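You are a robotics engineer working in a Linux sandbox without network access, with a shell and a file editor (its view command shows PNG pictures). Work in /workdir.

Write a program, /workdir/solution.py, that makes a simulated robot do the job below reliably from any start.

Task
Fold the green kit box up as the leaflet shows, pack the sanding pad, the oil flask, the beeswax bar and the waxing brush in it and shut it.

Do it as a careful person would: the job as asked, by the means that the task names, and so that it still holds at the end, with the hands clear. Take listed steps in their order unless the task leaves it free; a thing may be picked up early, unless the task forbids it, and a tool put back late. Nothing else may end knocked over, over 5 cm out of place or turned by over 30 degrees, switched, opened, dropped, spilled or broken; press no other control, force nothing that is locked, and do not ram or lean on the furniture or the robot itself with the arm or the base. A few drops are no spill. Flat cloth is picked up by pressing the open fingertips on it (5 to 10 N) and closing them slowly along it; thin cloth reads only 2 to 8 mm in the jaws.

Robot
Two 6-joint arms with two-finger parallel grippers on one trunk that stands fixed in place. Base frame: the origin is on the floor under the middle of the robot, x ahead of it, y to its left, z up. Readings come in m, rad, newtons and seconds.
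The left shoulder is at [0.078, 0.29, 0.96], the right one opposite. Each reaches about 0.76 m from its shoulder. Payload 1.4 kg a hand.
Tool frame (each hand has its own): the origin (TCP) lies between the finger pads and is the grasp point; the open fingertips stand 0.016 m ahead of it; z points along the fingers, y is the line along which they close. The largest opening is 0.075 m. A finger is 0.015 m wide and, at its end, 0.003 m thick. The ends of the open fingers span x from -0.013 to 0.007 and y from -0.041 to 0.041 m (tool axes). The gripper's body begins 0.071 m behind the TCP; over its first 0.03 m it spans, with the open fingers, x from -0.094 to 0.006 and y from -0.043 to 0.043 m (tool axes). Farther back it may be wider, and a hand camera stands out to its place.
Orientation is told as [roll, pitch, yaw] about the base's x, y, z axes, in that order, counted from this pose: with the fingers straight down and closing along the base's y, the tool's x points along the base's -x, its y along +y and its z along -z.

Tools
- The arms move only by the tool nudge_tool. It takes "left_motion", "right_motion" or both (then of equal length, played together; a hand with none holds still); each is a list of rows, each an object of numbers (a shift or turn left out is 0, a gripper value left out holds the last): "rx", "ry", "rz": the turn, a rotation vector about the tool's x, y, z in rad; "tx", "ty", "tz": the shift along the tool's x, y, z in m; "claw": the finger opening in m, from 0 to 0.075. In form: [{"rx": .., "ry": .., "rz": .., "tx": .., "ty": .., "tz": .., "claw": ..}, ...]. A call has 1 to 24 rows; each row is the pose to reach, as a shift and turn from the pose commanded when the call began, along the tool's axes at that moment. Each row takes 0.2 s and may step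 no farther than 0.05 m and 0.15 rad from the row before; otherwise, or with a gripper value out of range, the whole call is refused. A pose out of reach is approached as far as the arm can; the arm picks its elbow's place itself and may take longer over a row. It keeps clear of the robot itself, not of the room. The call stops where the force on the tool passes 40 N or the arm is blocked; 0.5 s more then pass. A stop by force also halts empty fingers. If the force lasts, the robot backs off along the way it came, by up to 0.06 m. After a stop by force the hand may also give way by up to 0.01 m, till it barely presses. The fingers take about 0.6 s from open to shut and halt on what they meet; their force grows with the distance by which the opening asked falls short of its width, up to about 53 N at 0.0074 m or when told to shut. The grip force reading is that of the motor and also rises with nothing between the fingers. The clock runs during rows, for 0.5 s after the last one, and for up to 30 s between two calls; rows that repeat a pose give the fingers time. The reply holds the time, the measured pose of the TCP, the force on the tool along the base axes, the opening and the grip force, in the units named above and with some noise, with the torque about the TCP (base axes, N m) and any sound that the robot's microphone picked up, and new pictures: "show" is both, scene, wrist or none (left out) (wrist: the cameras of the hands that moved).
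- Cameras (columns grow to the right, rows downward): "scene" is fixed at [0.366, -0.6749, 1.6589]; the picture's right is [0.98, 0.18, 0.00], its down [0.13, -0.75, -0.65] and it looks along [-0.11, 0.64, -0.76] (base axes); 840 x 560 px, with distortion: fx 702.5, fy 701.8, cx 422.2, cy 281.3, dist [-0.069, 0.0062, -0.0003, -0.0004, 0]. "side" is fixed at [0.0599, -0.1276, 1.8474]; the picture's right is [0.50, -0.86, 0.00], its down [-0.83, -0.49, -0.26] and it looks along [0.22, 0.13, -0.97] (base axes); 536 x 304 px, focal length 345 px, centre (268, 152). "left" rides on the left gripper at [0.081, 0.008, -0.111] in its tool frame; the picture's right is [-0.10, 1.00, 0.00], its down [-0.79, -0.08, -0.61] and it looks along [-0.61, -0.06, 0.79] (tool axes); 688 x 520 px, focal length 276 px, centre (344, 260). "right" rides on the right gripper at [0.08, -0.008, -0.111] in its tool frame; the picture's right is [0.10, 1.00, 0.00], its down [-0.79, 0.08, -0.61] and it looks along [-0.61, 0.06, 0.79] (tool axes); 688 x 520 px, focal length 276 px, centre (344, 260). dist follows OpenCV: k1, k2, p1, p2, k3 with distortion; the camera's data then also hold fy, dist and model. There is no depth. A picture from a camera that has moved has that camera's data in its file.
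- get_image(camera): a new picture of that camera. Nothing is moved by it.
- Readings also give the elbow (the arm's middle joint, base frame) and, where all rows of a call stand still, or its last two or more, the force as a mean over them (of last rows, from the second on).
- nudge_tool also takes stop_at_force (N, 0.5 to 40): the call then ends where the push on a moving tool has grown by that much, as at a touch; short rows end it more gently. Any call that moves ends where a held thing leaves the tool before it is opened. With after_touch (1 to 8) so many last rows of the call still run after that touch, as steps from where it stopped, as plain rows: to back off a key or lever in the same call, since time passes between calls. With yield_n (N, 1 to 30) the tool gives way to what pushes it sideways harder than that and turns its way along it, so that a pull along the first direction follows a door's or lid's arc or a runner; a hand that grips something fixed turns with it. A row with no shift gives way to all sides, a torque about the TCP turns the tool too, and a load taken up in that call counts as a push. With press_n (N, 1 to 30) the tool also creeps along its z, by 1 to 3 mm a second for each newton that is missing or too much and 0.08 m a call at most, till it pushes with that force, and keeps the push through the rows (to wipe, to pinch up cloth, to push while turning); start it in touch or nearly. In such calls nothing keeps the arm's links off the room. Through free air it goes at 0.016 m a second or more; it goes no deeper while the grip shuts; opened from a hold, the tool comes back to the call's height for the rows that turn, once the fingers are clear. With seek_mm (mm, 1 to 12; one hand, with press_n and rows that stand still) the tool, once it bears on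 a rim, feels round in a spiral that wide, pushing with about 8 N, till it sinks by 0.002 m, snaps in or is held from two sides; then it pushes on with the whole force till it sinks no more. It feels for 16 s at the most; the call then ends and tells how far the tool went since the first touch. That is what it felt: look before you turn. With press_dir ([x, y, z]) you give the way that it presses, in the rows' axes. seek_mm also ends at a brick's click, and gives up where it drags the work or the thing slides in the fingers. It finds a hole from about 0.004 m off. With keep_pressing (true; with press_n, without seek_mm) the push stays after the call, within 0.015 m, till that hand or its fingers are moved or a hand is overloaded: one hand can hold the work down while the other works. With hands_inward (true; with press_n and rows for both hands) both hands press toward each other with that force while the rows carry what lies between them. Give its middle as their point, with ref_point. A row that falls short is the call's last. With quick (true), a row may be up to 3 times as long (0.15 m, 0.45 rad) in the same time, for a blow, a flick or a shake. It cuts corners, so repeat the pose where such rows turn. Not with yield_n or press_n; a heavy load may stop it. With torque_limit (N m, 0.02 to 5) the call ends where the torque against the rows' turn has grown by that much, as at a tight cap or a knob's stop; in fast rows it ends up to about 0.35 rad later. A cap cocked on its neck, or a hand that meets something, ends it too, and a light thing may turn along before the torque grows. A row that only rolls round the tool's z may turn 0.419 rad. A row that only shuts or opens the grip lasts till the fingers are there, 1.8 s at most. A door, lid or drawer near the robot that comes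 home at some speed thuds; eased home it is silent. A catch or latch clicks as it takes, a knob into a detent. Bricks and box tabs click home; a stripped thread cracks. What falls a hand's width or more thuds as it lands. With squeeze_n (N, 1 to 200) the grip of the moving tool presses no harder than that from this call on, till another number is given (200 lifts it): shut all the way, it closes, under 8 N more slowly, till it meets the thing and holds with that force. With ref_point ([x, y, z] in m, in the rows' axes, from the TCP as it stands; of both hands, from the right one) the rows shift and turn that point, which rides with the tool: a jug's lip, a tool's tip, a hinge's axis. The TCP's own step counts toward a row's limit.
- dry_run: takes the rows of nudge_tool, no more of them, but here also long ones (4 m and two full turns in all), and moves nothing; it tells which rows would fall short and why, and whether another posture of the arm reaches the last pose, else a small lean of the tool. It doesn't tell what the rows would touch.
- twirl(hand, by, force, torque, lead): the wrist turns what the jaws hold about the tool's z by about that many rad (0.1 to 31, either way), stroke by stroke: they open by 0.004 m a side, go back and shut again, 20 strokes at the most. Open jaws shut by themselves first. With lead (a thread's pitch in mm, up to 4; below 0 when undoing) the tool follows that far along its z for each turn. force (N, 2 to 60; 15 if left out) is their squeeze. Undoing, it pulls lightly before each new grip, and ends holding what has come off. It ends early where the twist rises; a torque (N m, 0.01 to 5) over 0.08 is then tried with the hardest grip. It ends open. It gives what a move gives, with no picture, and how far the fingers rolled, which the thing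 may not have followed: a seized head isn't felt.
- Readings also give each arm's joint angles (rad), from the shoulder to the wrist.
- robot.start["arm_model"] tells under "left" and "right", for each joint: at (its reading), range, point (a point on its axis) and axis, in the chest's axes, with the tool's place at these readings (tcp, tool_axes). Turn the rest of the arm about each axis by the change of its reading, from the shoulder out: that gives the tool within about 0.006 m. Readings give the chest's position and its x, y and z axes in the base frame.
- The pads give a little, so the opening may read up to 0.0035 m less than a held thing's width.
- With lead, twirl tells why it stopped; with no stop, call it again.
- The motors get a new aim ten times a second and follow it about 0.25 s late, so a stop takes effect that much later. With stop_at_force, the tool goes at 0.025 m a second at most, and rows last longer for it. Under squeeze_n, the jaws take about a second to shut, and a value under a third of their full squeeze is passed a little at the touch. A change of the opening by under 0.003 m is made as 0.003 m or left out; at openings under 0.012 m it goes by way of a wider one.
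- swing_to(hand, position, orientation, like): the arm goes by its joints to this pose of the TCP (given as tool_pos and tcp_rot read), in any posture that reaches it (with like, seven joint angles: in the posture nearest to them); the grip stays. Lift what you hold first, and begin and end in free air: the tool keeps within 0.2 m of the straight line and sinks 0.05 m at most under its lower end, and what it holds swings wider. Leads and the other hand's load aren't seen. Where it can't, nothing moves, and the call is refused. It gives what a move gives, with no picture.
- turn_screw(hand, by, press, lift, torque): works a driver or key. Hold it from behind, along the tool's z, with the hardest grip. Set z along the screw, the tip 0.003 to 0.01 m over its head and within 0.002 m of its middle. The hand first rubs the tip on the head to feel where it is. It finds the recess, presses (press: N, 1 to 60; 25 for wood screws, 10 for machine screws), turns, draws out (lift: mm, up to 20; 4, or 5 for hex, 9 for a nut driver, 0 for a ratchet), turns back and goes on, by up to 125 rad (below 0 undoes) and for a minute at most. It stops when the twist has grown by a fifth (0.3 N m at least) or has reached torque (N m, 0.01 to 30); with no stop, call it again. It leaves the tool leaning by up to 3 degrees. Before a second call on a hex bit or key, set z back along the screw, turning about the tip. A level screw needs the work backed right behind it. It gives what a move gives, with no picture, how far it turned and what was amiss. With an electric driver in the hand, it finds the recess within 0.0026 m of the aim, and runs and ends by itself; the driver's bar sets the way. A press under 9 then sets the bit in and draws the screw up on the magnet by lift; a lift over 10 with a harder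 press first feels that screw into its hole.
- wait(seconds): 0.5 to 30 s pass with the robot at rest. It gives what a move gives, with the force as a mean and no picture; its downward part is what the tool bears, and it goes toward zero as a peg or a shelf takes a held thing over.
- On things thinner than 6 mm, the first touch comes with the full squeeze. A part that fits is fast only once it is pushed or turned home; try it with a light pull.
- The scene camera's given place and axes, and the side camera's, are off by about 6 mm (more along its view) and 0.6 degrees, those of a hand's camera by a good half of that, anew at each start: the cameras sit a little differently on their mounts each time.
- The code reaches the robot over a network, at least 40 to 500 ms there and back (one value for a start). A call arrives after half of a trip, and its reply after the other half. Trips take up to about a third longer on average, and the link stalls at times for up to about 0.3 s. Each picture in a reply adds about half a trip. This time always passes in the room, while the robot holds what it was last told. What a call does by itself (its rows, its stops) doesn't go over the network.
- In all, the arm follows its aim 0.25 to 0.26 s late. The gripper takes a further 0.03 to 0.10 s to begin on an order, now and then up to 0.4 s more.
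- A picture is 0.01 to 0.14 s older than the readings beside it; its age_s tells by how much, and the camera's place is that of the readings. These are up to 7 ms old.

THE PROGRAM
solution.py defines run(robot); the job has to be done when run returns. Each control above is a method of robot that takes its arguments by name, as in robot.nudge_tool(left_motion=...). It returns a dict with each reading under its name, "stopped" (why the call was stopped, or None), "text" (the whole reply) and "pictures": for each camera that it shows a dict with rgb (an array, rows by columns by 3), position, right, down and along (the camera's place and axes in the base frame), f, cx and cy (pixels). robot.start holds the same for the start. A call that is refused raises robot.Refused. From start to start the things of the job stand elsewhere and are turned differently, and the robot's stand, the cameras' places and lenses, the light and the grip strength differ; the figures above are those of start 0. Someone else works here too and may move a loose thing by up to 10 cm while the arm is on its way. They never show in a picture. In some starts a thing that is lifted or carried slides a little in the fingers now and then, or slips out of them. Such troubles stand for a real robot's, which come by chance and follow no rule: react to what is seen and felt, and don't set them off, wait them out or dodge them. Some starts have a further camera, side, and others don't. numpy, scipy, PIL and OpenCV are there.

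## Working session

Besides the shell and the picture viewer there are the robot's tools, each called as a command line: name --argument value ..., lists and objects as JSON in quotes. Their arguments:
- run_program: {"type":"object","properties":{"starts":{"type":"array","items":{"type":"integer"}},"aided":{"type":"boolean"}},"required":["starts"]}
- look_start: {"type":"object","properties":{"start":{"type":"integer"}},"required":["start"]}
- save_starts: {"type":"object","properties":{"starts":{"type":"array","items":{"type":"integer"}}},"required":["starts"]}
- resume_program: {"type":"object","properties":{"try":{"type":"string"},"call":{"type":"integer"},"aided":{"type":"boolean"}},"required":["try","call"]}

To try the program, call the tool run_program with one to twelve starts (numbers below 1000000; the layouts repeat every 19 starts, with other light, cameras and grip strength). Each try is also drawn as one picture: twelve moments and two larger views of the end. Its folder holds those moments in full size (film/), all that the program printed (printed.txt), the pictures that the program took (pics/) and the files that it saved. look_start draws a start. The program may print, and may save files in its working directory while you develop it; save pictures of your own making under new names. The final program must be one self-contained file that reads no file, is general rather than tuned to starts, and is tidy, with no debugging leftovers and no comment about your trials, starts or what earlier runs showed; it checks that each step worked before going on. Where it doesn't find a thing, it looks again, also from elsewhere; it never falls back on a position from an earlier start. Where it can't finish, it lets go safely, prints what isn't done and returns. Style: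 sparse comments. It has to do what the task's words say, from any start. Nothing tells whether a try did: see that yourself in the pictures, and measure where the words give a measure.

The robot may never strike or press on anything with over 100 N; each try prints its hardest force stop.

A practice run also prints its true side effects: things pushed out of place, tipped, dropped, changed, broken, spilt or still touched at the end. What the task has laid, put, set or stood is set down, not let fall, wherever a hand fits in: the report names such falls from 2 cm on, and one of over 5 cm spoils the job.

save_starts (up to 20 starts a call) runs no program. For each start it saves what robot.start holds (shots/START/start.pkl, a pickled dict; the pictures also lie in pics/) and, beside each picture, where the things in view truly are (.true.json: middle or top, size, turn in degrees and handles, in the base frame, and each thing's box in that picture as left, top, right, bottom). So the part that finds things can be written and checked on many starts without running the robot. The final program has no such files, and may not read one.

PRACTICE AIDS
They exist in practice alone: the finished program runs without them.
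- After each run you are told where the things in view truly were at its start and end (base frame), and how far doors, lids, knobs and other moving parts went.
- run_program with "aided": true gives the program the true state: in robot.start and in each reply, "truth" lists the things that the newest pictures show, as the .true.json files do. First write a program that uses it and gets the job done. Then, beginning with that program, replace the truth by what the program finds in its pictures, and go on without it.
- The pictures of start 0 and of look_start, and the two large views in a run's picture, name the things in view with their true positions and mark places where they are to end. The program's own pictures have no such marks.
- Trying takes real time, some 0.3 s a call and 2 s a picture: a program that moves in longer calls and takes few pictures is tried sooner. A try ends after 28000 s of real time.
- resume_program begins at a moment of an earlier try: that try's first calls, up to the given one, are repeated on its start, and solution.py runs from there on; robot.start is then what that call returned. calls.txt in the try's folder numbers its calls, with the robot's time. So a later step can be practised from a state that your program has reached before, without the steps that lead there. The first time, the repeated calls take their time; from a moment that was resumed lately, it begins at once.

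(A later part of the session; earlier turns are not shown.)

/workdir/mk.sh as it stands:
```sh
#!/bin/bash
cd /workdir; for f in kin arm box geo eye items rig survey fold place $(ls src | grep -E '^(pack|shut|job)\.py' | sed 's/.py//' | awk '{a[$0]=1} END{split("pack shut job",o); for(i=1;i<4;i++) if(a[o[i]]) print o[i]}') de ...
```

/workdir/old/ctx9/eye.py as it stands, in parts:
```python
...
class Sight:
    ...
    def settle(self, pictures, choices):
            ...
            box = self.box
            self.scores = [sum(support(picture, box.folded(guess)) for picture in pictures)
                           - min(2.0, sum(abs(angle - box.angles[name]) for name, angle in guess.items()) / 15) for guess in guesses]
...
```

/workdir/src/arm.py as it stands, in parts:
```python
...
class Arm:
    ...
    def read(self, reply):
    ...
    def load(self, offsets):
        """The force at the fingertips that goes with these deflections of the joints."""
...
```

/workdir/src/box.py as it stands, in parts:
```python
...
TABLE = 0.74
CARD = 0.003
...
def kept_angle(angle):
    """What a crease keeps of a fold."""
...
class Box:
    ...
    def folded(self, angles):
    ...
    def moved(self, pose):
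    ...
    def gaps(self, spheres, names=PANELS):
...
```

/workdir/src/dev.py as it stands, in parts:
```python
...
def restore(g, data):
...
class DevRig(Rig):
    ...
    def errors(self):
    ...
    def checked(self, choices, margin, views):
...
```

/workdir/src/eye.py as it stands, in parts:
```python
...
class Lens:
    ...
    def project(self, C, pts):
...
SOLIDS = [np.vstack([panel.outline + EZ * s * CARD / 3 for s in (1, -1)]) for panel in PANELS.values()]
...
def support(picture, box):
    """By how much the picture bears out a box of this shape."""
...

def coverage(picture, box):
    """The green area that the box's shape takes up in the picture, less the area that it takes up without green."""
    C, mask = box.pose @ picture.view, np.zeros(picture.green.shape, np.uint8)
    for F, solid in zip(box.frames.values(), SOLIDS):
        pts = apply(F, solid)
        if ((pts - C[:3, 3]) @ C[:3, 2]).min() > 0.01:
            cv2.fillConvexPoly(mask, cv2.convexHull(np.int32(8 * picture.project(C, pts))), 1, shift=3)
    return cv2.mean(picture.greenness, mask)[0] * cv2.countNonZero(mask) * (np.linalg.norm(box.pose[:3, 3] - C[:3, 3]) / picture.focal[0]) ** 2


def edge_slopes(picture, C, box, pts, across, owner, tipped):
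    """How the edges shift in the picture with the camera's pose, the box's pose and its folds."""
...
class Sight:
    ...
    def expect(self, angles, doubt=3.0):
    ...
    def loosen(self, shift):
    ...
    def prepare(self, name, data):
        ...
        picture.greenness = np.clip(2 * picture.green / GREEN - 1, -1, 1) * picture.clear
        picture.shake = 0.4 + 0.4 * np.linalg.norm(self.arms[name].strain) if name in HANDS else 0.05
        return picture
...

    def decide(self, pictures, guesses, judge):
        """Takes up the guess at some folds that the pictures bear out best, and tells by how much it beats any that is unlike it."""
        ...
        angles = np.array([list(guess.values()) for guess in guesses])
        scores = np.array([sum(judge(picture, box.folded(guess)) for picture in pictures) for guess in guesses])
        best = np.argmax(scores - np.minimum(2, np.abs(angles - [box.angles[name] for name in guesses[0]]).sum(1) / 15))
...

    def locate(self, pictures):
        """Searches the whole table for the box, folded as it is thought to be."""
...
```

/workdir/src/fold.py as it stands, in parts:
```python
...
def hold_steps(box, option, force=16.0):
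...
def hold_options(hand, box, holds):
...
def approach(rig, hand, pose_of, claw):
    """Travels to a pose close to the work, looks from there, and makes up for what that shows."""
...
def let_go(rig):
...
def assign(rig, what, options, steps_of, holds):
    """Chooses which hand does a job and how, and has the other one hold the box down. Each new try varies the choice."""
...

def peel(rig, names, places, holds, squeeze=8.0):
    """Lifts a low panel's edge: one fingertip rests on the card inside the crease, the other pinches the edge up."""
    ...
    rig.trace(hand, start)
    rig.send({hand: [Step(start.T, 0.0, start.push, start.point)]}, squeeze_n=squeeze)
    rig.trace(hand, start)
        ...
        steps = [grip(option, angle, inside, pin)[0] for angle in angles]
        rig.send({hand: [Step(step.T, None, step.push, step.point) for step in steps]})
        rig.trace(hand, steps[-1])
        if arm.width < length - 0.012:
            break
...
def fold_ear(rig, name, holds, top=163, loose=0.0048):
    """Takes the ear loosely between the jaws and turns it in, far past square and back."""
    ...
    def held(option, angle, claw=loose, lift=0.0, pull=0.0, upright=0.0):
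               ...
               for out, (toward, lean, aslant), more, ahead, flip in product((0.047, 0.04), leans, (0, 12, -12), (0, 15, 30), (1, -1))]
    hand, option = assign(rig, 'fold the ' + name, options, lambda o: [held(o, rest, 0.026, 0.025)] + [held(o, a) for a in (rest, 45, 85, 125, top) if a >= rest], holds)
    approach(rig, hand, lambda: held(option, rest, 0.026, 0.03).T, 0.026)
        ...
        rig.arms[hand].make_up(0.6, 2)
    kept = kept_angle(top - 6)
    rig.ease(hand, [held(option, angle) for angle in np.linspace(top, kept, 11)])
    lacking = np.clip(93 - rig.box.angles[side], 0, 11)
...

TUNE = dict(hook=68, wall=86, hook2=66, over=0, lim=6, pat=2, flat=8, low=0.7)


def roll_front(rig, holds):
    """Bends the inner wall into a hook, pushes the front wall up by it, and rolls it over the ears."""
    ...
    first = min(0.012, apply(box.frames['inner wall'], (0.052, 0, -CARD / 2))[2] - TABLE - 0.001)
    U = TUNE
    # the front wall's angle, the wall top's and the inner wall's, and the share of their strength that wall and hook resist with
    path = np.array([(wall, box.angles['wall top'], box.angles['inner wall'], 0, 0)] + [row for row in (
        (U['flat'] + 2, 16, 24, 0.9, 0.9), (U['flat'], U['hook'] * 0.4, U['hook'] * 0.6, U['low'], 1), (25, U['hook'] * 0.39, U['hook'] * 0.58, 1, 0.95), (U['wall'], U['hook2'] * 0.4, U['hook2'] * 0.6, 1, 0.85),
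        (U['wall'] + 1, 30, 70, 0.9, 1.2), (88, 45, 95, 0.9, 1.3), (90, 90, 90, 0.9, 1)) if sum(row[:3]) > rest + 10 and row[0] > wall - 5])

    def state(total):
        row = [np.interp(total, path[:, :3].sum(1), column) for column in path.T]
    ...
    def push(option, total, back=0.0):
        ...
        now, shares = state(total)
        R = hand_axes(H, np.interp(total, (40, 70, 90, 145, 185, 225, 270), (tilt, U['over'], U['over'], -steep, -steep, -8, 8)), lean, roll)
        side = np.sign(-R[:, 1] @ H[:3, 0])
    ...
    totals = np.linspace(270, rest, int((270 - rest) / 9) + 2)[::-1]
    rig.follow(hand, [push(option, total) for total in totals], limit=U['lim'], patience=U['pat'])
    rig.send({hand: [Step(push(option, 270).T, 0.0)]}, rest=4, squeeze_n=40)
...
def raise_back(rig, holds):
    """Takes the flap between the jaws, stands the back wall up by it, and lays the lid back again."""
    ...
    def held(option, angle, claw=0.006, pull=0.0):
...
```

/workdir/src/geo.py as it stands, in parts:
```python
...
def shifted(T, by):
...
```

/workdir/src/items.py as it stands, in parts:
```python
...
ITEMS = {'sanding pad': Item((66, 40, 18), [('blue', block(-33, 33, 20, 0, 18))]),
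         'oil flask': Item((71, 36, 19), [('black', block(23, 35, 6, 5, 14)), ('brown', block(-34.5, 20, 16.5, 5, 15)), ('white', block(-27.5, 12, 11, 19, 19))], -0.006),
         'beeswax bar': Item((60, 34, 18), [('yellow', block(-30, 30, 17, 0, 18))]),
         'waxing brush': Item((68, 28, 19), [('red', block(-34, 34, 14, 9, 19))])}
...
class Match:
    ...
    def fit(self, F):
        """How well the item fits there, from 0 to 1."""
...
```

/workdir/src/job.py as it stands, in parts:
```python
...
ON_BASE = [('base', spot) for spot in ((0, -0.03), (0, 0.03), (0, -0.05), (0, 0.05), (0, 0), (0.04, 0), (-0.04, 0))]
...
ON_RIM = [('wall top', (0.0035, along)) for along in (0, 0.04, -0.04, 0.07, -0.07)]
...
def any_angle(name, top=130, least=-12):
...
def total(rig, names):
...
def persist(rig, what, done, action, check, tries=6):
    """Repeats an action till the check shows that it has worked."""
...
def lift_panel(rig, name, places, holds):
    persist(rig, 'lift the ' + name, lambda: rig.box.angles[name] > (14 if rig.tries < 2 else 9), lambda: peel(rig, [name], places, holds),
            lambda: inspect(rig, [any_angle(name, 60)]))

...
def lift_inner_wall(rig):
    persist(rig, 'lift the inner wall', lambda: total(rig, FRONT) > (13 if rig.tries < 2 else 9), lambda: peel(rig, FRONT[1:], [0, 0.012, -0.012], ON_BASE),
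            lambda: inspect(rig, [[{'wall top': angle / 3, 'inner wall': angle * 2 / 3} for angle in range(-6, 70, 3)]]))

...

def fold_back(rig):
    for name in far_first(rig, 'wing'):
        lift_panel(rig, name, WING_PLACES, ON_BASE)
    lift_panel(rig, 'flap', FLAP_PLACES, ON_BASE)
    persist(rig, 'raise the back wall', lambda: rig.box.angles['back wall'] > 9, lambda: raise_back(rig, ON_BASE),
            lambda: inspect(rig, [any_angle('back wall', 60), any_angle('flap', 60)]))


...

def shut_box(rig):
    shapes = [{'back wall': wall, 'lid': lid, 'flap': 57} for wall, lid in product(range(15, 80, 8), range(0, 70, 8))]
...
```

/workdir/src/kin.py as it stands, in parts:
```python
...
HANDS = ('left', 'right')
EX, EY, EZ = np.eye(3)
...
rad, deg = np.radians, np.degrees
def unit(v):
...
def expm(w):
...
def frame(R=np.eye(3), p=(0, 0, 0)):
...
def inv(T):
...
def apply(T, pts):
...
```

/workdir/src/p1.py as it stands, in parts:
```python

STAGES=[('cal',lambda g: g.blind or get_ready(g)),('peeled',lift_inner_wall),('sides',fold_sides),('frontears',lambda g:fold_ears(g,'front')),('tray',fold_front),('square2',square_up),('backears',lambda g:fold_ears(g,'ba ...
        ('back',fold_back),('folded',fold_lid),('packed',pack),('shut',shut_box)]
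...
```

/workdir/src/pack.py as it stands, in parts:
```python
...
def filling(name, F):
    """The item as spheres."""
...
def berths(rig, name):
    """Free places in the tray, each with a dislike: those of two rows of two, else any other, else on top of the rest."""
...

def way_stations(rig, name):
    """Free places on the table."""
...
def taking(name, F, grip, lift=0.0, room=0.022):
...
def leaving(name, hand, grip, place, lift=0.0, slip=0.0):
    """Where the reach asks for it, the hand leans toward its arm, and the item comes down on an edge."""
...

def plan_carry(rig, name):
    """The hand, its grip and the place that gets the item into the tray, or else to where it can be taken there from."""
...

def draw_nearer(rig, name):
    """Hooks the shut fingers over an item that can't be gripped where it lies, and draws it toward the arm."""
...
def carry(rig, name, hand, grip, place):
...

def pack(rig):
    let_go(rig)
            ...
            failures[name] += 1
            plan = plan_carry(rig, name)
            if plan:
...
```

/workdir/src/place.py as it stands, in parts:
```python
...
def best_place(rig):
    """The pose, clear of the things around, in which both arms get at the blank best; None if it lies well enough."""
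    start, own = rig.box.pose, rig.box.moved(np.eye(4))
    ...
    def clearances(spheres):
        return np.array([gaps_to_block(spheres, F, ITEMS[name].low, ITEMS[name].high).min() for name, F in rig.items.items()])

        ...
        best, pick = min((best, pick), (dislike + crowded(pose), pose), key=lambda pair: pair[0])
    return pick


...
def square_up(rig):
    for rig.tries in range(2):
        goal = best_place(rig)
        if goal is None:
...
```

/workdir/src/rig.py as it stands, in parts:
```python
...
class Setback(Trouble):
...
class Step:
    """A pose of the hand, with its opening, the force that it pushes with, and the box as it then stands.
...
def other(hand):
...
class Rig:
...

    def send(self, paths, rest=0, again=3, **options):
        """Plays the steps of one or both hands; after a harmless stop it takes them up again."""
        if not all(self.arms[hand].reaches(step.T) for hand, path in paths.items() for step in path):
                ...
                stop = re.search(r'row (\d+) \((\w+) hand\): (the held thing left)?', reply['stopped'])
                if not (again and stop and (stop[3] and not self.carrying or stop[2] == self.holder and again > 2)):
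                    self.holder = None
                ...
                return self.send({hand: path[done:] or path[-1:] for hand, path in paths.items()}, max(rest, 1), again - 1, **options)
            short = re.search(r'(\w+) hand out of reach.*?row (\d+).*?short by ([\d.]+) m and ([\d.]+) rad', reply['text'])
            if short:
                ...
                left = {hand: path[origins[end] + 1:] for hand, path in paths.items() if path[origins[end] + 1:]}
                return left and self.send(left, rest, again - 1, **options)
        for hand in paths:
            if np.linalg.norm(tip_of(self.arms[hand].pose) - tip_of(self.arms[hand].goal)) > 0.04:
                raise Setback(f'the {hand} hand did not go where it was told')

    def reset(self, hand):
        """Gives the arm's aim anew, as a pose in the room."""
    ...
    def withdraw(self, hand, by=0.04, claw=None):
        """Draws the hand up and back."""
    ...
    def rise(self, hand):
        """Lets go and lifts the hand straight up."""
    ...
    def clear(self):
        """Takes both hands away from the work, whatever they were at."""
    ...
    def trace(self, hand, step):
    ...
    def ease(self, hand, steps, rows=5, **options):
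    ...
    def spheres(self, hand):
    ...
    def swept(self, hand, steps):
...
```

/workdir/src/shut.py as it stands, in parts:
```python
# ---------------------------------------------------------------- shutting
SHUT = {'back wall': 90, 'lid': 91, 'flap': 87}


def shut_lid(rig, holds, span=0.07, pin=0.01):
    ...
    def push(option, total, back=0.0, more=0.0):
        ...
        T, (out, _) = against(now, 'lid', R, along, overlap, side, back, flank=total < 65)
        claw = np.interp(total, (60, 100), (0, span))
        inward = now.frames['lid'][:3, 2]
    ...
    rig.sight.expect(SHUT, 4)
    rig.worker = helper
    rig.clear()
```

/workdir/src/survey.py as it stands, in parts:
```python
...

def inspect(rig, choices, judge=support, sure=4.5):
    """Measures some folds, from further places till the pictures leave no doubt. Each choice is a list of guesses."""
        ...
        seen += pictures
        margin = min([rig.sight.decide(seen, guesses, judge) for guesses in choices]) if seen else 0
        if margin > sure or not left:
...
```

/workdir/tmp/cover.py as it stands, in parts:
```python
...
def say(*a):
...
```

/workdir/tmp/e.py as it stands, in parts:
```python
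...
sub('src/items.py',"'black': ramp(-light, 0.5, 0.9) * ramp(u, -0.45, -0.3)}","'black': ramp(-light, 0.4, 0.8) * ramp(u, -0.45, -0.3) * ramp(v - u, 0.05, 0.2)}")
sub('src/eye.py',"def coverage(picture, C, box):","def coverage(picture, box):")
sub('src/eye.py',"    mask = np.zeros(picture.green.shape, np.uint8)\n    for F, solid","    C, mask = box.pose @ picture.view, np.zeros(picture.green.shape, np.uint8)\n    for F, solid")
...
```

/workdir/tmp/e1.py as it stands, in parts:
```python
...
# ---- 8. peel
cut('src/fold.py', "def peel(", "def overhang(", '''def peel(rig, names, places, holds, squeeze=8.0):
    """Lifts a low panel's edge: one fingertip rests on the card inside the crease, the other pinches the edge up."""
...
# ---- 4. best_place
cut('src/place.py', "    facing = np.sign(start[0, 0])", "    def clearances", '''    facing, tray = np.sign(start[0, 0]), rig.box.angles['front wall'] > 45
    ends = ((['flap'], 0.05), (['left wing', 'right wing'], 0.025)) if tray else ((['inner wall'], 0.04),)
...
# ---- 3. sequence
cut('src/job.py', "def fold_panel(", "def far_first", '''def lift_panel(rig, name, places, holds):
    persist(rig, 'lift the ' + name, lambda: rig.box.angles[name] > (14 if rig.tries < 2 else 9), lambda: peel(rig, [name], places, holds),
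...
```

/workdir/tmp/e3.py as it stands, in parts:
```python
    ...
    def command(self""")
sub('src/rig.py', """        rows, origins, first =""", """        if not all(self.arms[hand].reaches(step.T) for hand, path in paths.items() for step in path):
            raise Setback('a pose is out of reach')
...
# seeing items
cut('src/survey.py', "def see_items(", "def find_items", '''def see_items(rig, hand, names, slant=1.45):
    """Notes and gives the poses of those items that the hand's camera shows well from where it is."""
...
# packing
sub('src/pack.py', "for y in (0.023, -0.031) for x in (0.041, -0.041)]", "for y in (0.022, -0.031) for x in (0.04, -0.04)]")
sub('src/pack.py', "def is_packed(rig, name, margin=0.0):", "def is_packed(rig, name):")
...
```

```bash
cd /workdir; mkdir -p old/ctx13; cp src/*.py old/ctx13/; cat tmp/ed.py; cat tmp/bp.py; cat tmp/cov.sh; cat tmp/off.py; cat tmp/rl.py
```

```text
def sub(f,a,b,n=1):
    f='/workdir/'+f; s=open(f).read(); assert a in s,(f,a); open(f,'w').write(s.replace(a,b) if n==0 else s.replace(a,b,n))
def cut(f,a,b,new):
    f='/workdir/'+f; s=open(f).read(); i=s.index(a); j=s.index(b,i) if b else len(s); open(f,'w').write(s[:i]+new+s[j:])
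exec(open('/workdir/tmp/off.py').read())
import json
def truth(n): return {x['name']:x for f in glob.glob(f'/workdir/shots/{n}/pics/*.true.json') for x in json.load(open(f))['things']}
tiles=[]
for n in range(19):
    g=fresh(n); t_=truth(n); g.items={k:frame(turn(EZ,t_[k]['yaw']),(*t_[k]['centre'][:2],TABLE)) for k in ITEMS}; ys=np.r_[rim(g.box)[:,1],[F[1,3] for F in g.items.values()]]; g.span=ys.min(),ys.max()
    P=g.box.pose; yaw=lambda P:deg(np.arctan2(P[1,0],P[0,0]))
    near=far_first(g,'side')[int(P[0,3]>0.42)]; g.sight.expect({near:85,near.split()[0]+' front ear':0})
    G=best_place(g)
    print(n,f'edge {g.leaflet[0,3]-DEPTH:.3f} start {P[0,3]:.3f} {P[1,3]:.3f} {yaw(P):.0f} ->', 'stay' if G is None else f'{G[0,3]:.3f} {G[1,3]:.3f} {yaw(G):.0f}')
    im=np.full((200,300,3),255,'u1'); px=lambda p:np.int32(np.c_[(0.42-p[:,1])*330,(0.76-p[:,0])*330])
    for B,col in ((g.box,(180,180,180)),(g.box.moved(P if G is None else G),(0,130,0))):
        for k,p in PANELS.items(): cv2.polylines(im,[px(apply(B.frames[k],p.outline))],True,col)
    for k,F in g.items.items(): cv2.fillConvexPoly(im,cv2.convexHull(px(corners(k,F))),(0,0,200))
    for k,x in t_.items():
        if k not in ITEMS and 'green' not in k and 'centre' in x and 'size' in x and x['centre'][2]>0.73 and 'goal' not in k:
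            s=np.array(x['size']); cv2.polylines(im,[cv2.convexHull(px(apply(frame(turn(EZ,x.get('yaw',0)),x['centre']),np.array(list(product((-.5,.5),(-.5,.5),[0])))*s)))],True,(200,100,0))
    for x in (g.leaflet[0,3],g.leaflet[0,3]-DEPTH): cv2.line(im,(0,int((0.76-x)*330)),(300,int((0.76-x)*330)),(0,0,0))
    cv2.putText(im,str(n),(3,14),0,.5,(0,0,0)); im[:,-1]=0; im[-1]=0; tiles.append(im)
tiles.append(tiles[0]*0); cv2.imwrite('/workdir/tmp/a.png',np.vstack([np.hstack(tiles[i:i+5]) for i in range(0,20,5)]))
#!/bin/bash
cd /workdir/tmp; export OMP_NUM_THREADS=1 OPENBLAS_NUM_THREADS=1; r=$1; shift
echo ${@:-0 1 2 3 4 5 6 7 8 9 10 11 12 13 14 15 16 17 18} | xargs -n1 -P2 python3 cover.py $r 2>&1 | sort -n -s
# offline: load a checkpoint
import sys,glob,os; os.chdir('/workdir/tmp')
for f in 'kin arm box geo eye items rig survey fold place pack shut job dev'.split():
    if os.path.exists(f'/workdir/src/{f}.py'): exec(compile(open(f'/workdir/src/{f}.py').read(), f, 'exec'))
def ck(run,mark):
    g=DevRig.__new__(DevRig); restore(g, zlib.decompress(base64.b64decode(open(glob.glob(f'/workdir/runs/{run}*/ck_{mark}_*.txt')[0]).read()))); return g
def why(g,hand,steps,rival=None):
    for s in steps:
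        c,q=g.reach_cost(hand,s.T); r=g.room_cost(hand,s,q,rival); print(f'  reach {c:.1f} room {r:.1f}',deg(q).round(),{k:round(v*1000) for k,v in g.tight.items() if v<0})
class Ideal:
    """a robot that goes exactly where it's told"""
    class Refused(Exception): pass
    def __init__(s,g): s.g=g; s.w={h:g.arms[h].width for h in HANDS}; s.calls=0; s.rows=0
    def reply(s):
        r=dict(stopped=None,text='click click',time=0)
        for h,a in s.g.arms.items():
            T=fk(h,a.aim); r.update({h+'_tool_pos':T[:3,3],h+'_tcp_rot':Rot.from_matrix(T[:3,:3]@DOWN.T).as_euler('xyz'),h+'_width':s.w[h],h+"_grip_force":0,h+"_joint angles":[0]*7,h+'_wrist_force':np.zeros(3)})
        return r
    def nudge_tool(s,**k):
        s.calls+=1
        for h in HANDS:
            for w in k.get(h+'_motion') or []: s.w[h]=w.get('claw',s.w[h]) if k.get('squeeze_n',99)>20 else 0.035 if k['squeeze_n']==20 else s.w[h]; s.rows+=1
            if k.get('squeeze_n')==40 and k.get(h+'_motion'): s.w[h]=0.01
        return s.reply()
    def wait(s,**k): return s.reply()
    def swing_to(s,**k): return s.reply()
def dry(g):
    g.robot=Ideal(g); g.look=lambda *c:1.0; g.snap=lambda *c:None; g.mark=lambda n:None; g.clicks=0; g.record=[]
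def fresh(n):
    """a rig at a start, with the box found"""
    f=f'/workdir/tmp/fresh_{n}.pkl'
    if os.path.exists(f): return restore(DevRig.__new__(DevRig),open(f,'rb').read())
    class R: start=pickle.load(open(f'/workdir/shots/{n}/start.pkl','rb')); Refused=Exception
    g=DevRig(R)
    P=[g.sight.prepare(c,d) for c,d in R.start['pictures'].items()]
    find_box(g,P); g.leaflet=find_leaflet(g,P)
    import json
    for p in glob.glob(f'/workdir/shots/{n}/pics/*.true.json'):
        d=json.load(open(p)); g.seen(dict(text='',truth=d if isinstance(d,list) else d['things']))
    open(f,'wb').write(dump(g)); return g
exec(open('/workdir/tmp/batch.py').read())
def most(k): return (0.89*k+14.4)/0.54
def setup(seed,sides=(82,90),spread=.3,zerr=0.0015):
    n=(12,9,14,5)[seed%4]
    R=np.random.default_rng(seed); s=R.uniform(1-spread,1+spread,3); sd=R.uniform(*sides,2)
    r=sim.Sim(n,seed=seed,strength=dict(zip(FRONT,s)))
    r.d.qpos[:7]=np.r_[R.uniform(.385,.405),R.uniform(.12,.15),.7415,1,0,0,0]
    for k in ITEMS: r.d.qpos[r.m.jnt_qposadr[r.m.body(k).jntadr[0]]+1]-=0.1
    w=np.clip(0.45+1.2*(s[2]-s[1]),0.1,0.8)
    r.preset({'left side':most(sd[0]),'right side':most(sd[1]),'left front ear':155,'right front ear':155,'wall top':46*w,'inner wall':46*(1-w)}); g=DevRig(r); g.peek(); g.leaflet=frame(turn(EY,33),(sim.EDGE[n]+0.37,0.05,TABLE))
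    for h in HANDS: g.travel(h,home_pose(h))
    g.arms['left'].x[15]+=R.normal(0,zerr)
    return r,g,f'{s.round(2).tolist()} {sd.round().tolist()}'
def contacts(r,only=('finger',)):
    import mujoco
    B=inv(r.pose('base')); out={}
    for i,c in enumerate(r.d.contact):
        a,b=r.m.geom(c.geom1).name,r.m.geom(c.geom2).name
        if 'table' in (a,b) or 'right f' in a+b and 'finger' in a+b and 'base' in a+b: continue
        f=np.zeros(6); mujoco.mj_contactForce(r.m,r.d,i,f)
        if f[0]>0.3: out.setdefault((a,b),[]).append((f[0],apply(B,c.pos)*1000))
    return '; '.join(f"{short(a) if 'finger' not in a else a[0]+a.split('finger')[1]}-{short(b) if 'finger' not in b else b[0]+b.split('finger')[1]} {sum(x[0] for x in v):.0f}N@{(sum(x[0]*x[1] for x in v)/sum(x[0] for x in v)).round().astype(int).tolist()}" for (a,b),v in out.items())
```

```bash
cd /workdir; python3 - <<'E'
import sys; sys.path.insert(0,'tmp'); from ed import *
# send
sub('src/rig.py','''    def send(self, paths, rest=0, again=3, **options):
        """Plays the steps of one or both hands; after a harmless stop it takes them up again."""''','''    def send(self, paths, rest=0, again=3, may_stop=False, **options):
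        """Plays the steps of one or both hands; after a harmless stop it takes them up again. False if it may stop, and did."""''')
cut('src/rig.py',"                if not (again and stop and (stop[3]","            short = re.search",'''                harmless = again and stop and (stop[3] and not self.carrying or stop[2] == self.holder and again > 2)
                if not (harmless or may_stop):
                    self.holder = None
                    raise Setback(reply['stopped'])
                if self.holder and self.holder not in paths:
                    self.send({self.holder: [self.holding]}, again=2)
                if not harmless:
                    return False
                done = origins[min(k + int(stop[1]), len(rows)) - 1]
                return self.send({hand: path[done:] or path[-1:] for hand, path in paths.items()}, max(rest, 1), again - 1, may_stop, **options)
''')
sub('src/rig.py',"return left and self.send(left, rest, again - 1, **options)","return not left or self.send(left, rest, again - 1, may_stop, **options)")
sub('src/rig.py',"""                raise Setback(f'the {hand} hand did not go where it was told')
""","""                raise Setback(f'the {hand} hand did not go where it was told')
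        return True
""")
# peel
sub('src/fold.py',"def peel(rig, names, places, holds, squeeze=8.0):","def peel(rig, names, places, holds):")
sub('src/fold.py',"squeeze_n=squeeze)","squeeze_n=(8, 11)[rig.tries % 2])")
sub('src/fold.py',"""        rig.send({hand: [Step(step.T, None, step.push, step.point) for step in steps]})
        rig.trace(hand, steps[-1])
        if arm.width < length - 0.012:""","""        through = rig.send({hand: [Step(step.T, None, step.push, step.point) for step in steps]}, may_stop=True)
        rig.trace(hand, steps[-1])
        if not through or arm.width < length - 0.012:""")
# ears
sub('src/fold.py',"[held(o, a) for a in (rest, 45, 85, 125, top) if a >= rest]","[held(o, a) for a in (rest, 45, 85, 125, top) if rest <= a <= top]")
sub('src/fold.py',"    kept = kept_angle(top - 6)\n","    kept = max(84, kept_angle(top - 6))\n")
sub('src/fold.py',"np.linspace(top, kept, 11)]","np.linspace(top, kept, int(top - kept) // 8 + 2)]")
# roll constants
sub('src/fold.py',"TUNE = dict(hook=68, wall=86, hook2=66, over=0, lim=6, pat=2, flat=8, low=0.7)\n\n\n","")
cut('src/fold.py',"    U = TUNE\n","    def state(total):",'''    # the front wall's angle, the wall top's and the inner wall's, and the share of their strength that wall and hook resist with
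    path = np.array([(wall, box.angles['wall top'], box.angles['inner wall'], 0, 0)] + [row for row in (
        (10, 16, 24, 0.9, 0.9), (8, 27, 41, 0.7, 1), (25, 26.5, 39.5, 1, 0.95), (86, 26.5, 39.5, 1, 0.85),
        (87, 30, 70, 0.9, 1.2), (88, 45, 95, 0.9, 1.3), (90, 90, 90, 0.9, 1)) if sum(row[:3]) > rest + 10 and row[0] > wall - 5])

''')
sub('src/fold.py',"(tilt, U['over'], U['over'], -steep","(tilt, 0, 0, -steep")
sub('src/fold.py',"limit=U['lim'], patience=U['pat']","limit=6, patience=2")
open('src/fold.py','a').write('''

def lay_back(rig, holds):
    """Presses a lid that has stayed up down to the table, since from there it could tip the tray."""
    rest = rig.box.angles['back wall']

    def pressing(option, angle, down=0.0, lift=0.0):
        now = rig.box.folded({'back wall': angle})
        step = hold_steps(now, option, down)[0]
        return Step(shifted(step.T, lift * EZ), 0.0, step.push, step.point, now)

    options = [pair for hand in HANDS for pair in hold_options(hand, rig.box, [('lid', (0.03, 0))])]
    hand, option = assign(rig, 'lay the lid back', options, lambda o: [pressing(o, rest, 0, 0.012), pressing(o, 0, 6)], holds)
    approach(rig, hand, lambda: pressing(option, rest, 0, 0.015).T, 0.0)
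    rig.send({hand: [pressing(option, angle, 3) for angle in np.linspace(rest, 0, 8)] + [pressing(option, 0, 8)]}, rest=1)
    rig.trace(hand, pressing(option, 0, 8))
    rig.ease(hand, [pressing(option, angle) for angle in np.linspace(0, 20, 5)])
    rig.sight.expect({'back wall': 18, 'lid': 0}, 4)
    rig.withdraw(hand)
''')
# outline matching
cut('src/eye.py',"def coverage(picture, box):","def edge_slopes",'''def coverage(picture, box):
    """The green area that the box's shape takes up in the picture, less the area that it takes up without green."""
    C, mask = picture.pose, np.zeros(picture.green.shape, np.uint8)
    for F, solid in zip(box.frames.values(), SOLIDS):
        pts = apply(F, solid)
        if ((pts - C[:3, 3]) @ C[:3, 2]).min() > 0.01:
            cv2.fillConvexPoly(mask, cv2.convexHull(np.int32(8 * picture.project(C, pts))), 1, shift=3)
    return cv2.mean(picture.greenness, mask)[0] * cv2.countNonZero(mask) * picture.pixel ** 2


''')
sub('src/eye.py',"""        picture.shake =""","""        picture.pose, picture.pixel = C, np.linalg.norm(self.box.pose[:3, 3] - C[:3, 3]) / picture.focal[0]
        picture.shake =""")
sub('src/eye.py',"def decide(self, pictures, guesses, judge):","def decide(self, pictures, guesses):")
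sub('src/eye.py',"sum(judge(picture, box.folded(guess))","sum(support(picture, box.folded(guess))")
sub('src/eye.py',"    def locate(self, pictures):",'''    def match_outline(self, pictures, guesses):
        """Takes up the guess at some folds, and the pose near by, with which the box covers the green in the pictures best."""
        angles, start = self.box.angles, self.x[self.BOX:self.BOX + 3].copy()

        def score(pose, guess):
            box = Box(frame(expm(EZ * pose[2]), (*pose[:2], TABLE)), {**angles, **guess})
            return sum(coverage(picture, box) for picture in pictures) - 0.2 * np.linalg.norm((pose - start)[:2]) ** 2

        def settled(guess, pose, scales):
            best = score(pose, guess)
            for scale in scales:
                for step in np.vstack([np.eye(3), -np.eye(3)]) * [0.001, 0.001, 0.007] * scale:
                    while (trial := score(pose + step, guess)) > best:
                        best, pose = trial, pose + step
            return best, guess, pose

        ranked = sorted(guesses, key=lambda guess: -score(start, guess))
        _, guess, pose = max((settled(guess, start, (20, 8)) for guess in ranked[:4] + guesses[::-5]), key=lambda trial: trial[0])
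        ranked = sorted(guesses, key=lambda guess: -score(pose, guess))
        _, guess, pose = max((settled(guess, pose, (4, 4, 1.5)) for guess in ranked[:4]), key=lambda trial: trial[0])
        self.x[self.BOX:self.BOX + 3] = pose
        self.expect(guess, 4)
        self.loosen(0.004)

    def locate(self, pictures):''')
sub('src/survey.py',"def inspect(rig, choices, judge=support, sure=4.5):","def inspect(rig, choices, sure=4.5):")
sub('src/survey.py',"rig.sight.decide(seen, guesses, judge)","rig.sight.decide(seen, guesses)")
# shutting
sub('src/shut.py',"SHUT = {'back wall': 90, 'lid': 91, 'flap': 87}\n",'''SHUT = {'back wall': 88, 'lid': 94, 'flap': 86}
LID_SHAPES = ([{'back wall': wall, 'lid': lid, 'flap': 55} for wall, lid in product(range(13, 88, 10), range(0, 70, 10))]
              + [{**SHUT, 'lid': lid, 'flap': 55 if lid < 70 else 90} for lid in (54, 60, 66, 72, 78, 83, 88)] + [SHUT])
''')
sub('src/shut.py',"claw = np.interp(total, (60, 100), (0, span))","claw = np.interp(total, (60, 100, 164, 170), (0, span, span, span * (not last)))")
open('src/shut.py','a').write('''

def press_lid(rig):
    """Presses a lid home that stands ajar with its flap inside."""
    rest = rig.box.angles['lid']

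    def pressing(option, angle, down=0.0, lift=0.0):
        now = rig.box.folded({'lid': angle})
        step = hold_steps(now, option, down)[0]
        return Step(shifted(step.T, (lift + CARD / 2 * (1 - now.frames['lid'][2, 2])) * EZ - CARD / 2 * EZ), 0.0, step.push, step.point, now)

    spots = [('lid', (out, along)) for out in (0.11, 0.085) for along in (0, 0.03, -0.03)]
    plans = {hand: rig.choose(hand, hold_options(hand, rig.box, spots), lambda o: [pressing(o, rest, 0, 0.015), pressing(o, 94, 12)], rig.spheres(other(hand)))
             for hand in HANDS}
    hand = rig.worker = min(HANDS, key=lambda hand: plans[hand][1])
    option = plans[hand][0]
    if option is None:
        raise Setback('no way to press the lid')
    rig.travel(hand, pressing(option, rest, 0, 0.025).T, 0.0)
    rig.send({hand: [pressing(option, angle, 4) for angle in np.linspace(rest, 94, 5)] + [pressing(option, 94, down) for down in (8, 12 + 3 * rig.tries)]}, rest=1)
    rig.trace(hand, pressing(option, 94))
    rig.ease(hand, [pressing(option, 94, down) for down in (8, 4)] + [pressing(option, 94, 0, lift) for lift in (0, 0.02, 0.05)])


def see_lid(rig):
    """With the hands away, measures how the lid stands by the box's outline: from the fixed cameras, then also from near by."""
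    rig.clear()
    pictures = rig.pictures(*ALL_CAMERAS)
    rig.sight.match_outline(pictures, LID_SHAPES)
    target, hand = apply(rig.box.pose, (0, 0, 0.05)), HANDS[int(rig.box.pose[1, 3] < 0)]

    def poorness(C):
        way = unit(target - C[:3, 3]) @ rig.box.pose[:3, :3]
        return 15 * abs(way[2] + 0.6) + 6 * abs(way[1])
    with suppress(Setback):
        look_at(rig, hand, target, poorness, (0.12, 0.17))
        rig.sight.match_outline(pictures + rig.pictures(hand, 'scene'), LID_SHAPES)
    rig.worker = hand
    rig.checked([LID_SHAPES], 0, 0)
''')
sub('src/shut.py',"""    rig.worker = helper
    rig.clear()
""","")
sub('src/shut.py',"return Step(shifted(step.T, (lift + CARD / 2 * (1 - now.frames['lid'][2, 2])) * EZ - CARD / 2 * EZ), 0.0","return Step(shifted(step.T, lift * EZ), 0.0")
cut('src/job.py',"def shut_box(rig):",None,'''def free_back_wall(rig):
    """Back ears that have been brushed outward would jam the back wall."""
    for name in ('left back ear', 'right back ear'):
        def check():
            inspect(rig, [any_angle(name, 110, 50)])
        check()
        persist(rig, 'turn the ' + name + ' in', lambda: rig.box.angles[name] > 79 - 2 * rig.tries, lambda: fold_ear(rig, name, ON_RIM, 102), check, 3)


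def shut_box(rig):
    def action():
        if total(rig, ('back wall', 'lid')) > 158 and rig.tries % 3:
            return press_lid(rig)
        if rig.box.angles['back wall'] < 35:
            tries = rig.tries
            with suppress(Trouble):
                free_back_wall(rig)
            rig.tries = tries
        shut_lid(rig, ON_RIM)
    persist(rig, 'shut the lid', lambda: total(rig, ('back wall', 'lid')) > 178, action, lambda: see_lid(rig))
''')
sub('src/job.py',"""            lambda: inspect(rig, [any_angle('back wall', 60), any_angle('flap', 60)]))
""","""            check)
    persist(rig, 'lay the lid back', lambda: rig.box.angles['back wall'] < 21.5 + 2 * rig.tries, lambda: lay_back(rig, ON_BASE), check)
""")
sub('src/job.py',"""def fold_back(rig):
""","""def fold_back(rig):
    def check():
        inspect(rig, [any_angle('back wall', 60), any_angle('flap', 60)])
""")
sub('src/job.py',"lambda: raise_back(rig, ON_BASE),\n            check)","lambda: raise_back(rig, ON_BASE), check)")
sub('src/job.py',"lambda: inspect(rig, [any_angle(name, 60)]))","lambda: inspect(rig, [any_angle(name, 60)]), 8)")
sub('src/job.py',"for angle in range(-6, 70, 3)]]))","for angle in range(-6, 70, 3)]]), 8)")
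E
./mk.sh p1; cat tmp/iv.py | head -20
```

```text
# item detection on the logged pictures: python3 iv.py RUNS [verbose]
exec(open('/workdir/tmp/off.py').read())
from pics import pics
import json; from PIL import Image
from multiprocessing import Pool
def load(e):
    g=restore(DevRig.__new__(DevRig),zlib.decompress(e['state'])); data=json.load(open(e['file'][:-3]+'json')); data['rgb']=np.array(Image.open(e['file']).convert('RGB'))
    p=g.sight.prepare(e['cam'],data)
    if e['cam'] in HANDS and e['cam']!=g.holder: g.sight.drift(e['cam']); g.sight.see_fingers(p)
    g.sight.fit(p); return g,p
def one(a):
    d,e=a; g,p=load(e); C=g.sight.camera(p.camera); found=spot_items(g.sight,p,ITEMS); out=[]
    for k,it in ITEMS.items():
        t=g.things.get(k)
        if not t or np.linalg.norm(g.true_pose()[:2,3]-g.box.pose[:2,3])>.025: continue
        F=g.box.pose@inv(g.true_pose())@frame(turn(EZ,t['yaw']),t['centre'])
        uv=p.project(C,apply(F,block(-30,30,15,9,9))); vis=sample(p.clear,uv).mean(); dist=np.linalg.norm(C[:3,3]-F[:3,3]); slant=dist/(C[2,3]-TABLE)
        inside=np.abs(apply(inv(g.box.pose),F[:3,3])[:2]).max()<.09
        if k in found:
            D=inv(F)@found[k][1]; r=(found[k][0],*(D[:2,3]*1000),(deg(np.arctan2(D[1,0],D[0,0]))+90)%(360 if 'flask' in k else 180)-90)
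```

```bash
cd /workdir; cat > tmp/lid.py <<'E'
exec(open('/workdir/tmp/off.py').read())
from pics import pics
import json; from PIL import Image
def pic(e):
    g=restore(DevRig.__new__(DevRig),zlib.decompress(e['state'])); data=json.load(open(e['file'][:-3]+'json')); data['rgb']=np.array(Image.open(e['file']).convert('RGB'))
    return g,g.sight.prepare(e['cam'],data)
def test(run,base,calls):
    P=pics('/workdir/runs/'+run); g,_=pic(P[base]); ps=[pic(P[c]) for c in calls if c in P]
    g.true,g.things=ps[-1][0].true,ps[-1][0].things
    for _,p in ps: p.pixel=np.linalg.norm(g.box.pose[:3,3]-p.pose[:3,3])/p.focal[0]
    t=time.time(); g.sight.match_outline([p for _,p in ps],LID_SHAPES)
    print(run,[p.camera for _,p in ps],f'{time.time()-t:.1f}s',{k:(g.box.angles[k],round(g.true[k])) for k in SHUT},g.errors()[:26], 'fit',[round(g.sight.fit(p,commit=False),2) for _,p in ps])
if __name__=='__main__':
  test('045_start25',1067,[1067,1068]); test('045_start25',1067,[1068]); test('045_start25',1067,[1080,1081,1082,1083]); test('045_start25',1067,[1080,1081,1082,1083,1090,1091])
  test('045_start37',756,[756,757]); test('045_start37',756,[769,770,771,772]); test('045_start37',756,[757]); test('045_start37',756,range(840,846));
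  test('045_start36',881,[881,882]); test('045_start36',881,[882])
E
export OMP_NUM_THREADS=1; python3 tmp/lid.py
```

```text
045_start25 ['left', 'scene'] 1.9s {'back wall': (np.float64(88.0), 86), 'lid': (np.float64(78.0), 76), 'flap': (np.float64(90.0), 93)} pose [-22.3   1.5] 0.5 lbe fit [np.float64(0.79), np.float64(0.49)]
045_start25 ['scene'] 0.9s {'back wall': (np.float64(88.0), 86), 'lid': (np.float64(78.0), 76), 'flap': (np.float64(90.0), 93)} pose [-22.3   2.5] -0.1 lb fit [np.float64(0.49)]
045_start25 ['scene', 'side', 'left', 'right'] 3.0s {'back wall': (np.float64(88.0), 86), 'lid': (np.float64(72.0), 76), 'flap': (np.float64(90.0), 93)} pose [-23.8   0. ] 0.5 li: fit [np.float64(0.48), 0.0, np.float64(0.69), 0.0]
045_start25 ['scene', 'side', 'left', 'right', 'left', 'scene'] 5.1s {'back wall': (np.float64(88.0), 86), 'lid': (np.float64(72.0), 76), 'flap': (np.float64(90.0), 93)} pose [-23.8   0. ] 0.5 li: fit [np.float64(0.48), 0.0, np.float64(0.69), 0.0, np.float64(0.07), np.float64(0.53)]
045_start37 ['right', 'scene'] 3.0s {'back wall': (np.float64(13.0), 8), 'lid': (np.float64(30.0), 54), 'flap': (np.float64(55.0), 70)} pose [-1.9 -8.1] 0.8 bw:13 fit [0.0, 0.0]
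045_start37 ['scene', 'side', 'left', 'right'] 3.2s {'back wall': (np.float64(13.0), 8), 'lid': (np.float64(30.0), 35), 'flap': (np.float64(55.0), 55)} pose [-3.4 -2.6] -0.2 bw:1 fit [0.0, np.float64(0.88), np.float64(0.92), 0.0]
045_start37 ['scene'] 1.6s {'back wall': (np.float64(43.0), 8), 'lid': (np.float64(30.0), 54), 'flap': (np.float64(55.0), 70)} pose [-4.4 -5.6] -2.0 bw:4 fit [0.0]
045_start37 ['scene', 'side', 'left', 'right', 'right'] 3.6s {'back wall': (np.float64(13.0), 17), 'lid': (np.float64(50.0), 51), 'flap': (np.float64(55.0), 68)} pose [-3.4  1.4] -0.0 bw:1 fit [np.float64(0.59), np.float64(0.79), np.float64(0.79), 0.0, 0.0]
045_start36 ['right', 'scene'] 1.6s {'back wall': (np.float64(88.0), 88), 'lid': (np.float64(94.0), 94), 'flap': (np.float64(86.0), 85)} pose [-9.4 -2.3] -0.8 lbe: fit [np.float64(0.9), np.float64(0.92)]
045_start36 ['scene'] 0.9s {'back wall': (np.float64(88.0), 88), 'lid': (np.float64(94.0), 94), 'flap': (np.float64(86.0), 85)} pose [-7.9 -2.3] -0.2 lbe: fit [np.float64(0.92)]
```

```bash
cd /workdir; cat tmp/cover.py; cat > tmp/bp2.py <<'E'
exec(open('/workdir/tmp/off.py').read())
for d in sorted(glob.glob('/workdir/runs/045_*')):
    if not glob.glob(d+'/ck_tray*'): continue
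    g=ck(d.split('/')[-1],'tray'); g.wanted=None; P=g.box.pose; yaw=lambda P:deg(np.arctan2(P[1,0],P[0,0]))
    f=lambda c,G:f'{c:.1f} '+('stay' if G is None else f'{G[0,3]:.3f} {G[1,3]:.3f} {yaw(G):.0f}')
    out=[f(*best_place(g))]
    for k in ITEMS:
        g.wanted=k; c,G=best_place(g)
        if c<float(out[0].split()[0])-1.5: out.append(k.split()[1]+' '+f(c,G))
    print(int(d[-2:]),int(d[-2:])%19,f'edge {g.leaflet[0,3]-DEPTH:.3f} at {P[0,3]:.3f} {P[1,3]:.3f} {yaw(P):.0f} ->',' | '.join(out))
E
python3 - <<'E'
import sys; sys.path.insert(0,'tmp'); from ed import *
sub('src/place.py','''"""The pose, clear of the things around, in which both arms get at the blank best; None if it lies well enough."""''','''"""How awkward the best pose of the box is for the arms, of those clear of the things around, and that pose; None if it lies well enough."""''')
sub('src/place.py',"ITEMS[name].high).min() for name, F in rig.items.items()])","ITEMS[name].high).min() for name, F in rig.items.items() if name != rig.wanted])")
sub('src/place.py',"    return pick\n","    return best, pick\n")
sub('src/place.py',"goal = best_place(rig)","_, goal = best_place(rig)")
E
python3 tmp/bp2.py
```

```text
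exec(open('/workdir/tmp/off.py').read()); exec(open('/workdir/src/p1.py').read())
def inspect(rig,choices,*a): pass
def find_items(rig,names): pass
def look_past(*a): return 0.0
def see_items(rig,hand,names,*a): return {k:rig.items[k] for k in names}
def seek_box(rig): pass
import json
def truth(n):
    return {x['name']:x for f in glob.glob(f'/workdir/shots/{n}/pics/*.true.json') for x in json.load(open(f))['things']}
out=[]
def say(*a):
    s=' '.join(map(str,a)); log.write(s+'\n')
    m=re.match(r'([lr]) (.*?) \(.*cost (-?[\d.]+)',s)
    if m and 'carry' not in s and 'draw' not in s: out.append(m[1].upper()+('^' if 'lift' in m[2] else '')+''.join(w[0] for w in m[2].split()[2:] or [m[2]])+(f':{float(m[3]):.0f}' if float(m[3])>7 else ''))
    if 'carry' in s and 'cost' in s: out.append(s[0].upper()+s.split()[3][:2]+('' if re.search(r'\[ *-?40\. +(22|-31)\.\]',s) else '*')+':%.0f'%float(s.split()[-1]))
    if ' draw ' in s: out.append('DRAW'+s.split()[-1])
    if 'GOAL' in s: out.append('G%s%s'%(a[1].round(),a[2]))
    if 'TRAVEL' in s: out.append('T'+s.split()[-1])
    if 'SETBACK' in s: out.append('[SB]')
first,last=sys.argv[1].split('-')
for n in map(int,sys.argv[2:]):
    log=open(f'/workdir/tmp/cov_{n}.txt','w'); out.clear(); t=time.time()
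    names=[a for a,_ in STAGES]
    g=fresh(n) if first=='peeled' else restore(DevRig.__new__(DevRig),open(f'/workdir/tmp/cov_{n}_{names[names.index(first)-1]}.pkl','rb').read())
    dry(g); g.verbose=False; g.blind=True; g.held_state=lambda:None; g.errors=lambda:''; g.reply=g.robot.reply()
    def mark(name):
        keep={k:g.__dict__.pop(k) for k in list(g.__dict__) if callable(g.__dict__[k])}
        open(f'/workdir/tmp/cov_{n}_{name}.pkl','wb').write(dump(g)); g.__dict__.update(keep)
    g.mark=mark; g.peek=lambda:None
    try:
        if first=='peeled':
            t_=truth(n); g.items={k:frame(turn(EZ,t_[k]['yaw']),(*t_[k]['centre'][:2],TABLE)) for k in ITEMS}; ys=np.r_[rim(g.box)[:,1],[F[1,3] for F in g.items.values()]]; g.span=ys.min(),ys.max()
            for h in HANDS: g.travel(h,home_pose(h))
        stages(g,first,last)
    except Trouble as e: out.append('!! '+str(e))
    print(n,f'{time.time()-t:.0f}s',' '.join(out),flush=True)
19 0 edge 0.160 at 0.392 0.178 -0 -> 3.7 0.365 0.193 0
20 1 edge 0.226 at 0.406 0.076 -0 -> 0.3 0.390 0.136 0
21 2 edge 0.171 at 0.396 0.167 -1 -> 1.4 0.365 0.182 0
23 4 edge 0.253 at 0.436 0.184 7 -> 8.0 stay | pad 6.0 stay | bar 2.6 0.403 0.199 0
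25 6 edge 0.270 at 0.408 0.204 2 -> 1.8 stay | bar 0.3 stay
27 8 edge 0.170 at 0.398 0.213 -1 -> 5.7 0.365 0.228 0 | bar 3.9 0.365 0.198 4
29 10 edge 0.269 at 0.414 0.113 2 -> 0.2 0.390 0.128 0
30 11 edge 0.272 at 0.427 0.146 9 -> 3.1 0.403 0.206 4 | brush 0.1 0.403 0.146 0
35 16 edge 0.218 at 0.372 0.127 3 -> 1.8 0.365 0.157 -4 | bar 0.2 stay
36 17 edge 0.310 at 0.415 0.061 -180 -> 9.6 0.415 -0.044 180
37 18 edge 0.175 at 0.407 0.138 -2 -> 0.6 0.365 0.153 0
```

```bash
cd /workdir; python3 - <<'E'
import sys; sys.path.insert(0,'tmp'); from ed import *
cut('src/pack.py',"def plan_carry(rig, name):","def draw_nearer",'''class Porter:
    """Weighs the ways to carry an item. A plan is a hand, its grip and a place."""

    def __init__(self, rig, name):
        self.rig, self.name = rig, name
        self.rivals = {hand: rig.swept(other(hand), [Step(home_pose(other(hand)))]) for hand in HANDS}
        self.across = [((pitch / 25) ** 2 + (roll / 6) ** 2 + rig.tries * rig.dice.random(), (yaw, pitch, roll))
                       for yaw, pitch, roll in product((0, 180), (0, 12, -12, 22, -22, 30, -30, -40), (0, 10, -10))]
        self.lengthwise = [(10 + (pitch / 25) ** 2 + rig.tries * rig.dice.random(), (yaw, pitch, 0))
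                           for yaw, pitch in product((90, 270), (0, 15, -15, 30, -30, 40, -40, -50, -60)) if ITEMS[name].length < 0.069]

    def setting(self, places):
        """Gives for a hand and its grip the best of these places, and its cost."""
        options = [(dislike + (lean / 11) ** 2, (G, flip, lean)) for dislike, G in places for flip in (0, 180) for lean in (0, 13, 25)]
        return cache(lambda hand, grip: self.rig.choose(hand, options, lambda place: [leaving(self.name, hand, grip, place, lift) for lift in (0, 0.045)],
                                                        self.rivals[hand], 30))

    def best(self, F, grips, setting, ceiling):
        plan = None
        for hand, (dislike, grip) in product(HANDS[::-1], sorted(grips)):
            cost = dislike + self.rig.cost(hand, [taking(self.name, F, grip)], self.rivals[hand], ceiling - dislike)
            if cost < ceiling and cost + setting(hand, grip)[1] < ceiling and setting(hand, grip)[0]:
                ceiling, plan = cost + setting(hand, grip)[1], (hand, grip, setting(hand, grip)[0])
        return ceiling, plan

    def to_tray(self):
        """The plan that gets the item into the tray, or else to where it can be taken there from."""
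        rig, name = self.rig, self.name
        F, into_tray = rig.items[name], self.setting(berths(rig, name))
        cost, plan = self.best(F, self.across, into_tray, 18 + 8 * rig.tries)
        if cost > 6.5:
            level = [option for option in self.across if option[1][2] == 0]
            stations = [(self.best(G, level, into_tray, min(12, cost - 3)), G) for G in way_stations(rig)]
            stations = [(onward + 2, G) for (onward, found), G in stations if found]
            cost, plan = min((cost, plan), self.best(F, self.across + self.lengthwise, self.setting(stations), cost), key=lambda pair: pair[0])
        if plan: say(f'{plan[0][0]} carry {name}', plan[1], (apply(inv(rig.box.pose), plan[2][0][:3, 3])[:2] * 1000).round(), plan[2][1:], f'cost {cost:.1f}')
        return plan

    def aside(self, goal):
        """The plan that gets the item well away from where the box is to lie."""
        box, places = self.rig.box.moved(goal), []
        for G in way_stations(self.rig):
            room = box.gaps(filling(self.name, G)).min()
            if room > 0.03:
                places.append((max(0, 0.07 - room) / 0.015 + ((G[0, 3] - 0.38) / 0.1) ** 2, G))
        cost, plan = self.best(self.rig.items[self.name], self.across, self.setting(places), 18)
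        if plan: say(f'{plan[0][0]} carry {self.name} aside', plan[1], (plan[2][0][:2, 3] * 1000).round(), plan[2][1:], f'cost {cost:.1f}')
        return plan


''')
sub('src/pack.py',"def way_stations(rig, name):","def way_stations(rig):")
sub('src/pack.py',"plan = plan_carry(rig, name)","plan = Porter(rig, name).to_tray()")
sub('src/pack.py',"def pack(rig):",'''def make_room(rig):
    """Puts an item aside that keeps the box from a much better place."""
    let_go(rig)
    for rig.tries in range(3):
        rig.wanted = None
        now, trials = best_place(rig)[0], []
        for rig.wanted in ITEMS if now > 4 else ():
            trials.append((*best_place(rig), rig.wanted))
        cost, goal, rig.wanted = min(trials, key=lambda trial: trial[0], default=(now, None, None))
        plan = cost < now - 3 and goal is not None and Porter(rig, rig.wanted).aside(goal)
        if not plan:
            break
        try:
            carry(rig, rig.wanted, *plan)
        except Setback as why:
            say('SETBACK', why)
            rig.rise(rig.worker)
            find_items(rig, ITEMS)
    rig.wanted = None


def pack(rig):''')
sub('src/p1.py',"('square2',square_up)","('square2',lambda g:(make_room(g),square_up(g)))")
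sub('tmp/cover.py',"def seek_box(rig): pass","def seek_box(rig): pass\ndef see_lid(rig): rig.clear()")
E
./mk.sh p1; tmp/cov.sh square2-shut 4 11 6 8; grep -h "aside" tmp/cov_4.txt tmp/cov_11.txt
```

```text
4 78s Lba*:2 G[403. 208.]0.0 Ls Lrbe Llbe R^lw R^rw R^f Rbw Rlw Rrw Rf Lba:-0 Rfl:5 Rpa*:2 Rbr*:9 Lbr:1 Lpa:2 Rl:8 Lt
6 72s Lrbe Llbe R^lw R^rw R^f Rbw Rlw Rrw Rf Rfl:8 Rba:4 Lbr:3 Rpa*:3 Lpa:2 Rl:8 Lt
8 109s G[365. 233.]0.0 Ls Lrbe Llbe R^lw R^rw R^f Rbw Llw Rrw:11 Rf Lpa:3 Lba:3 Rfl*:2 Rbr*:4 Lfl:0 Lbr:4 Rl:10 Lt
11 54s G[390. 187.]0.0 Ls Lrbe Llbe R^lw R^rw R^f Rbw Rlw Rrw Rf Rbr:2 Rfl:2 Rpa:6 Rba*:2 Lba:1 Rl:9 Lt
l carry beeswax bar aside (180, 0, 0) [393. 341.] (180, 0) cost 2.1
```

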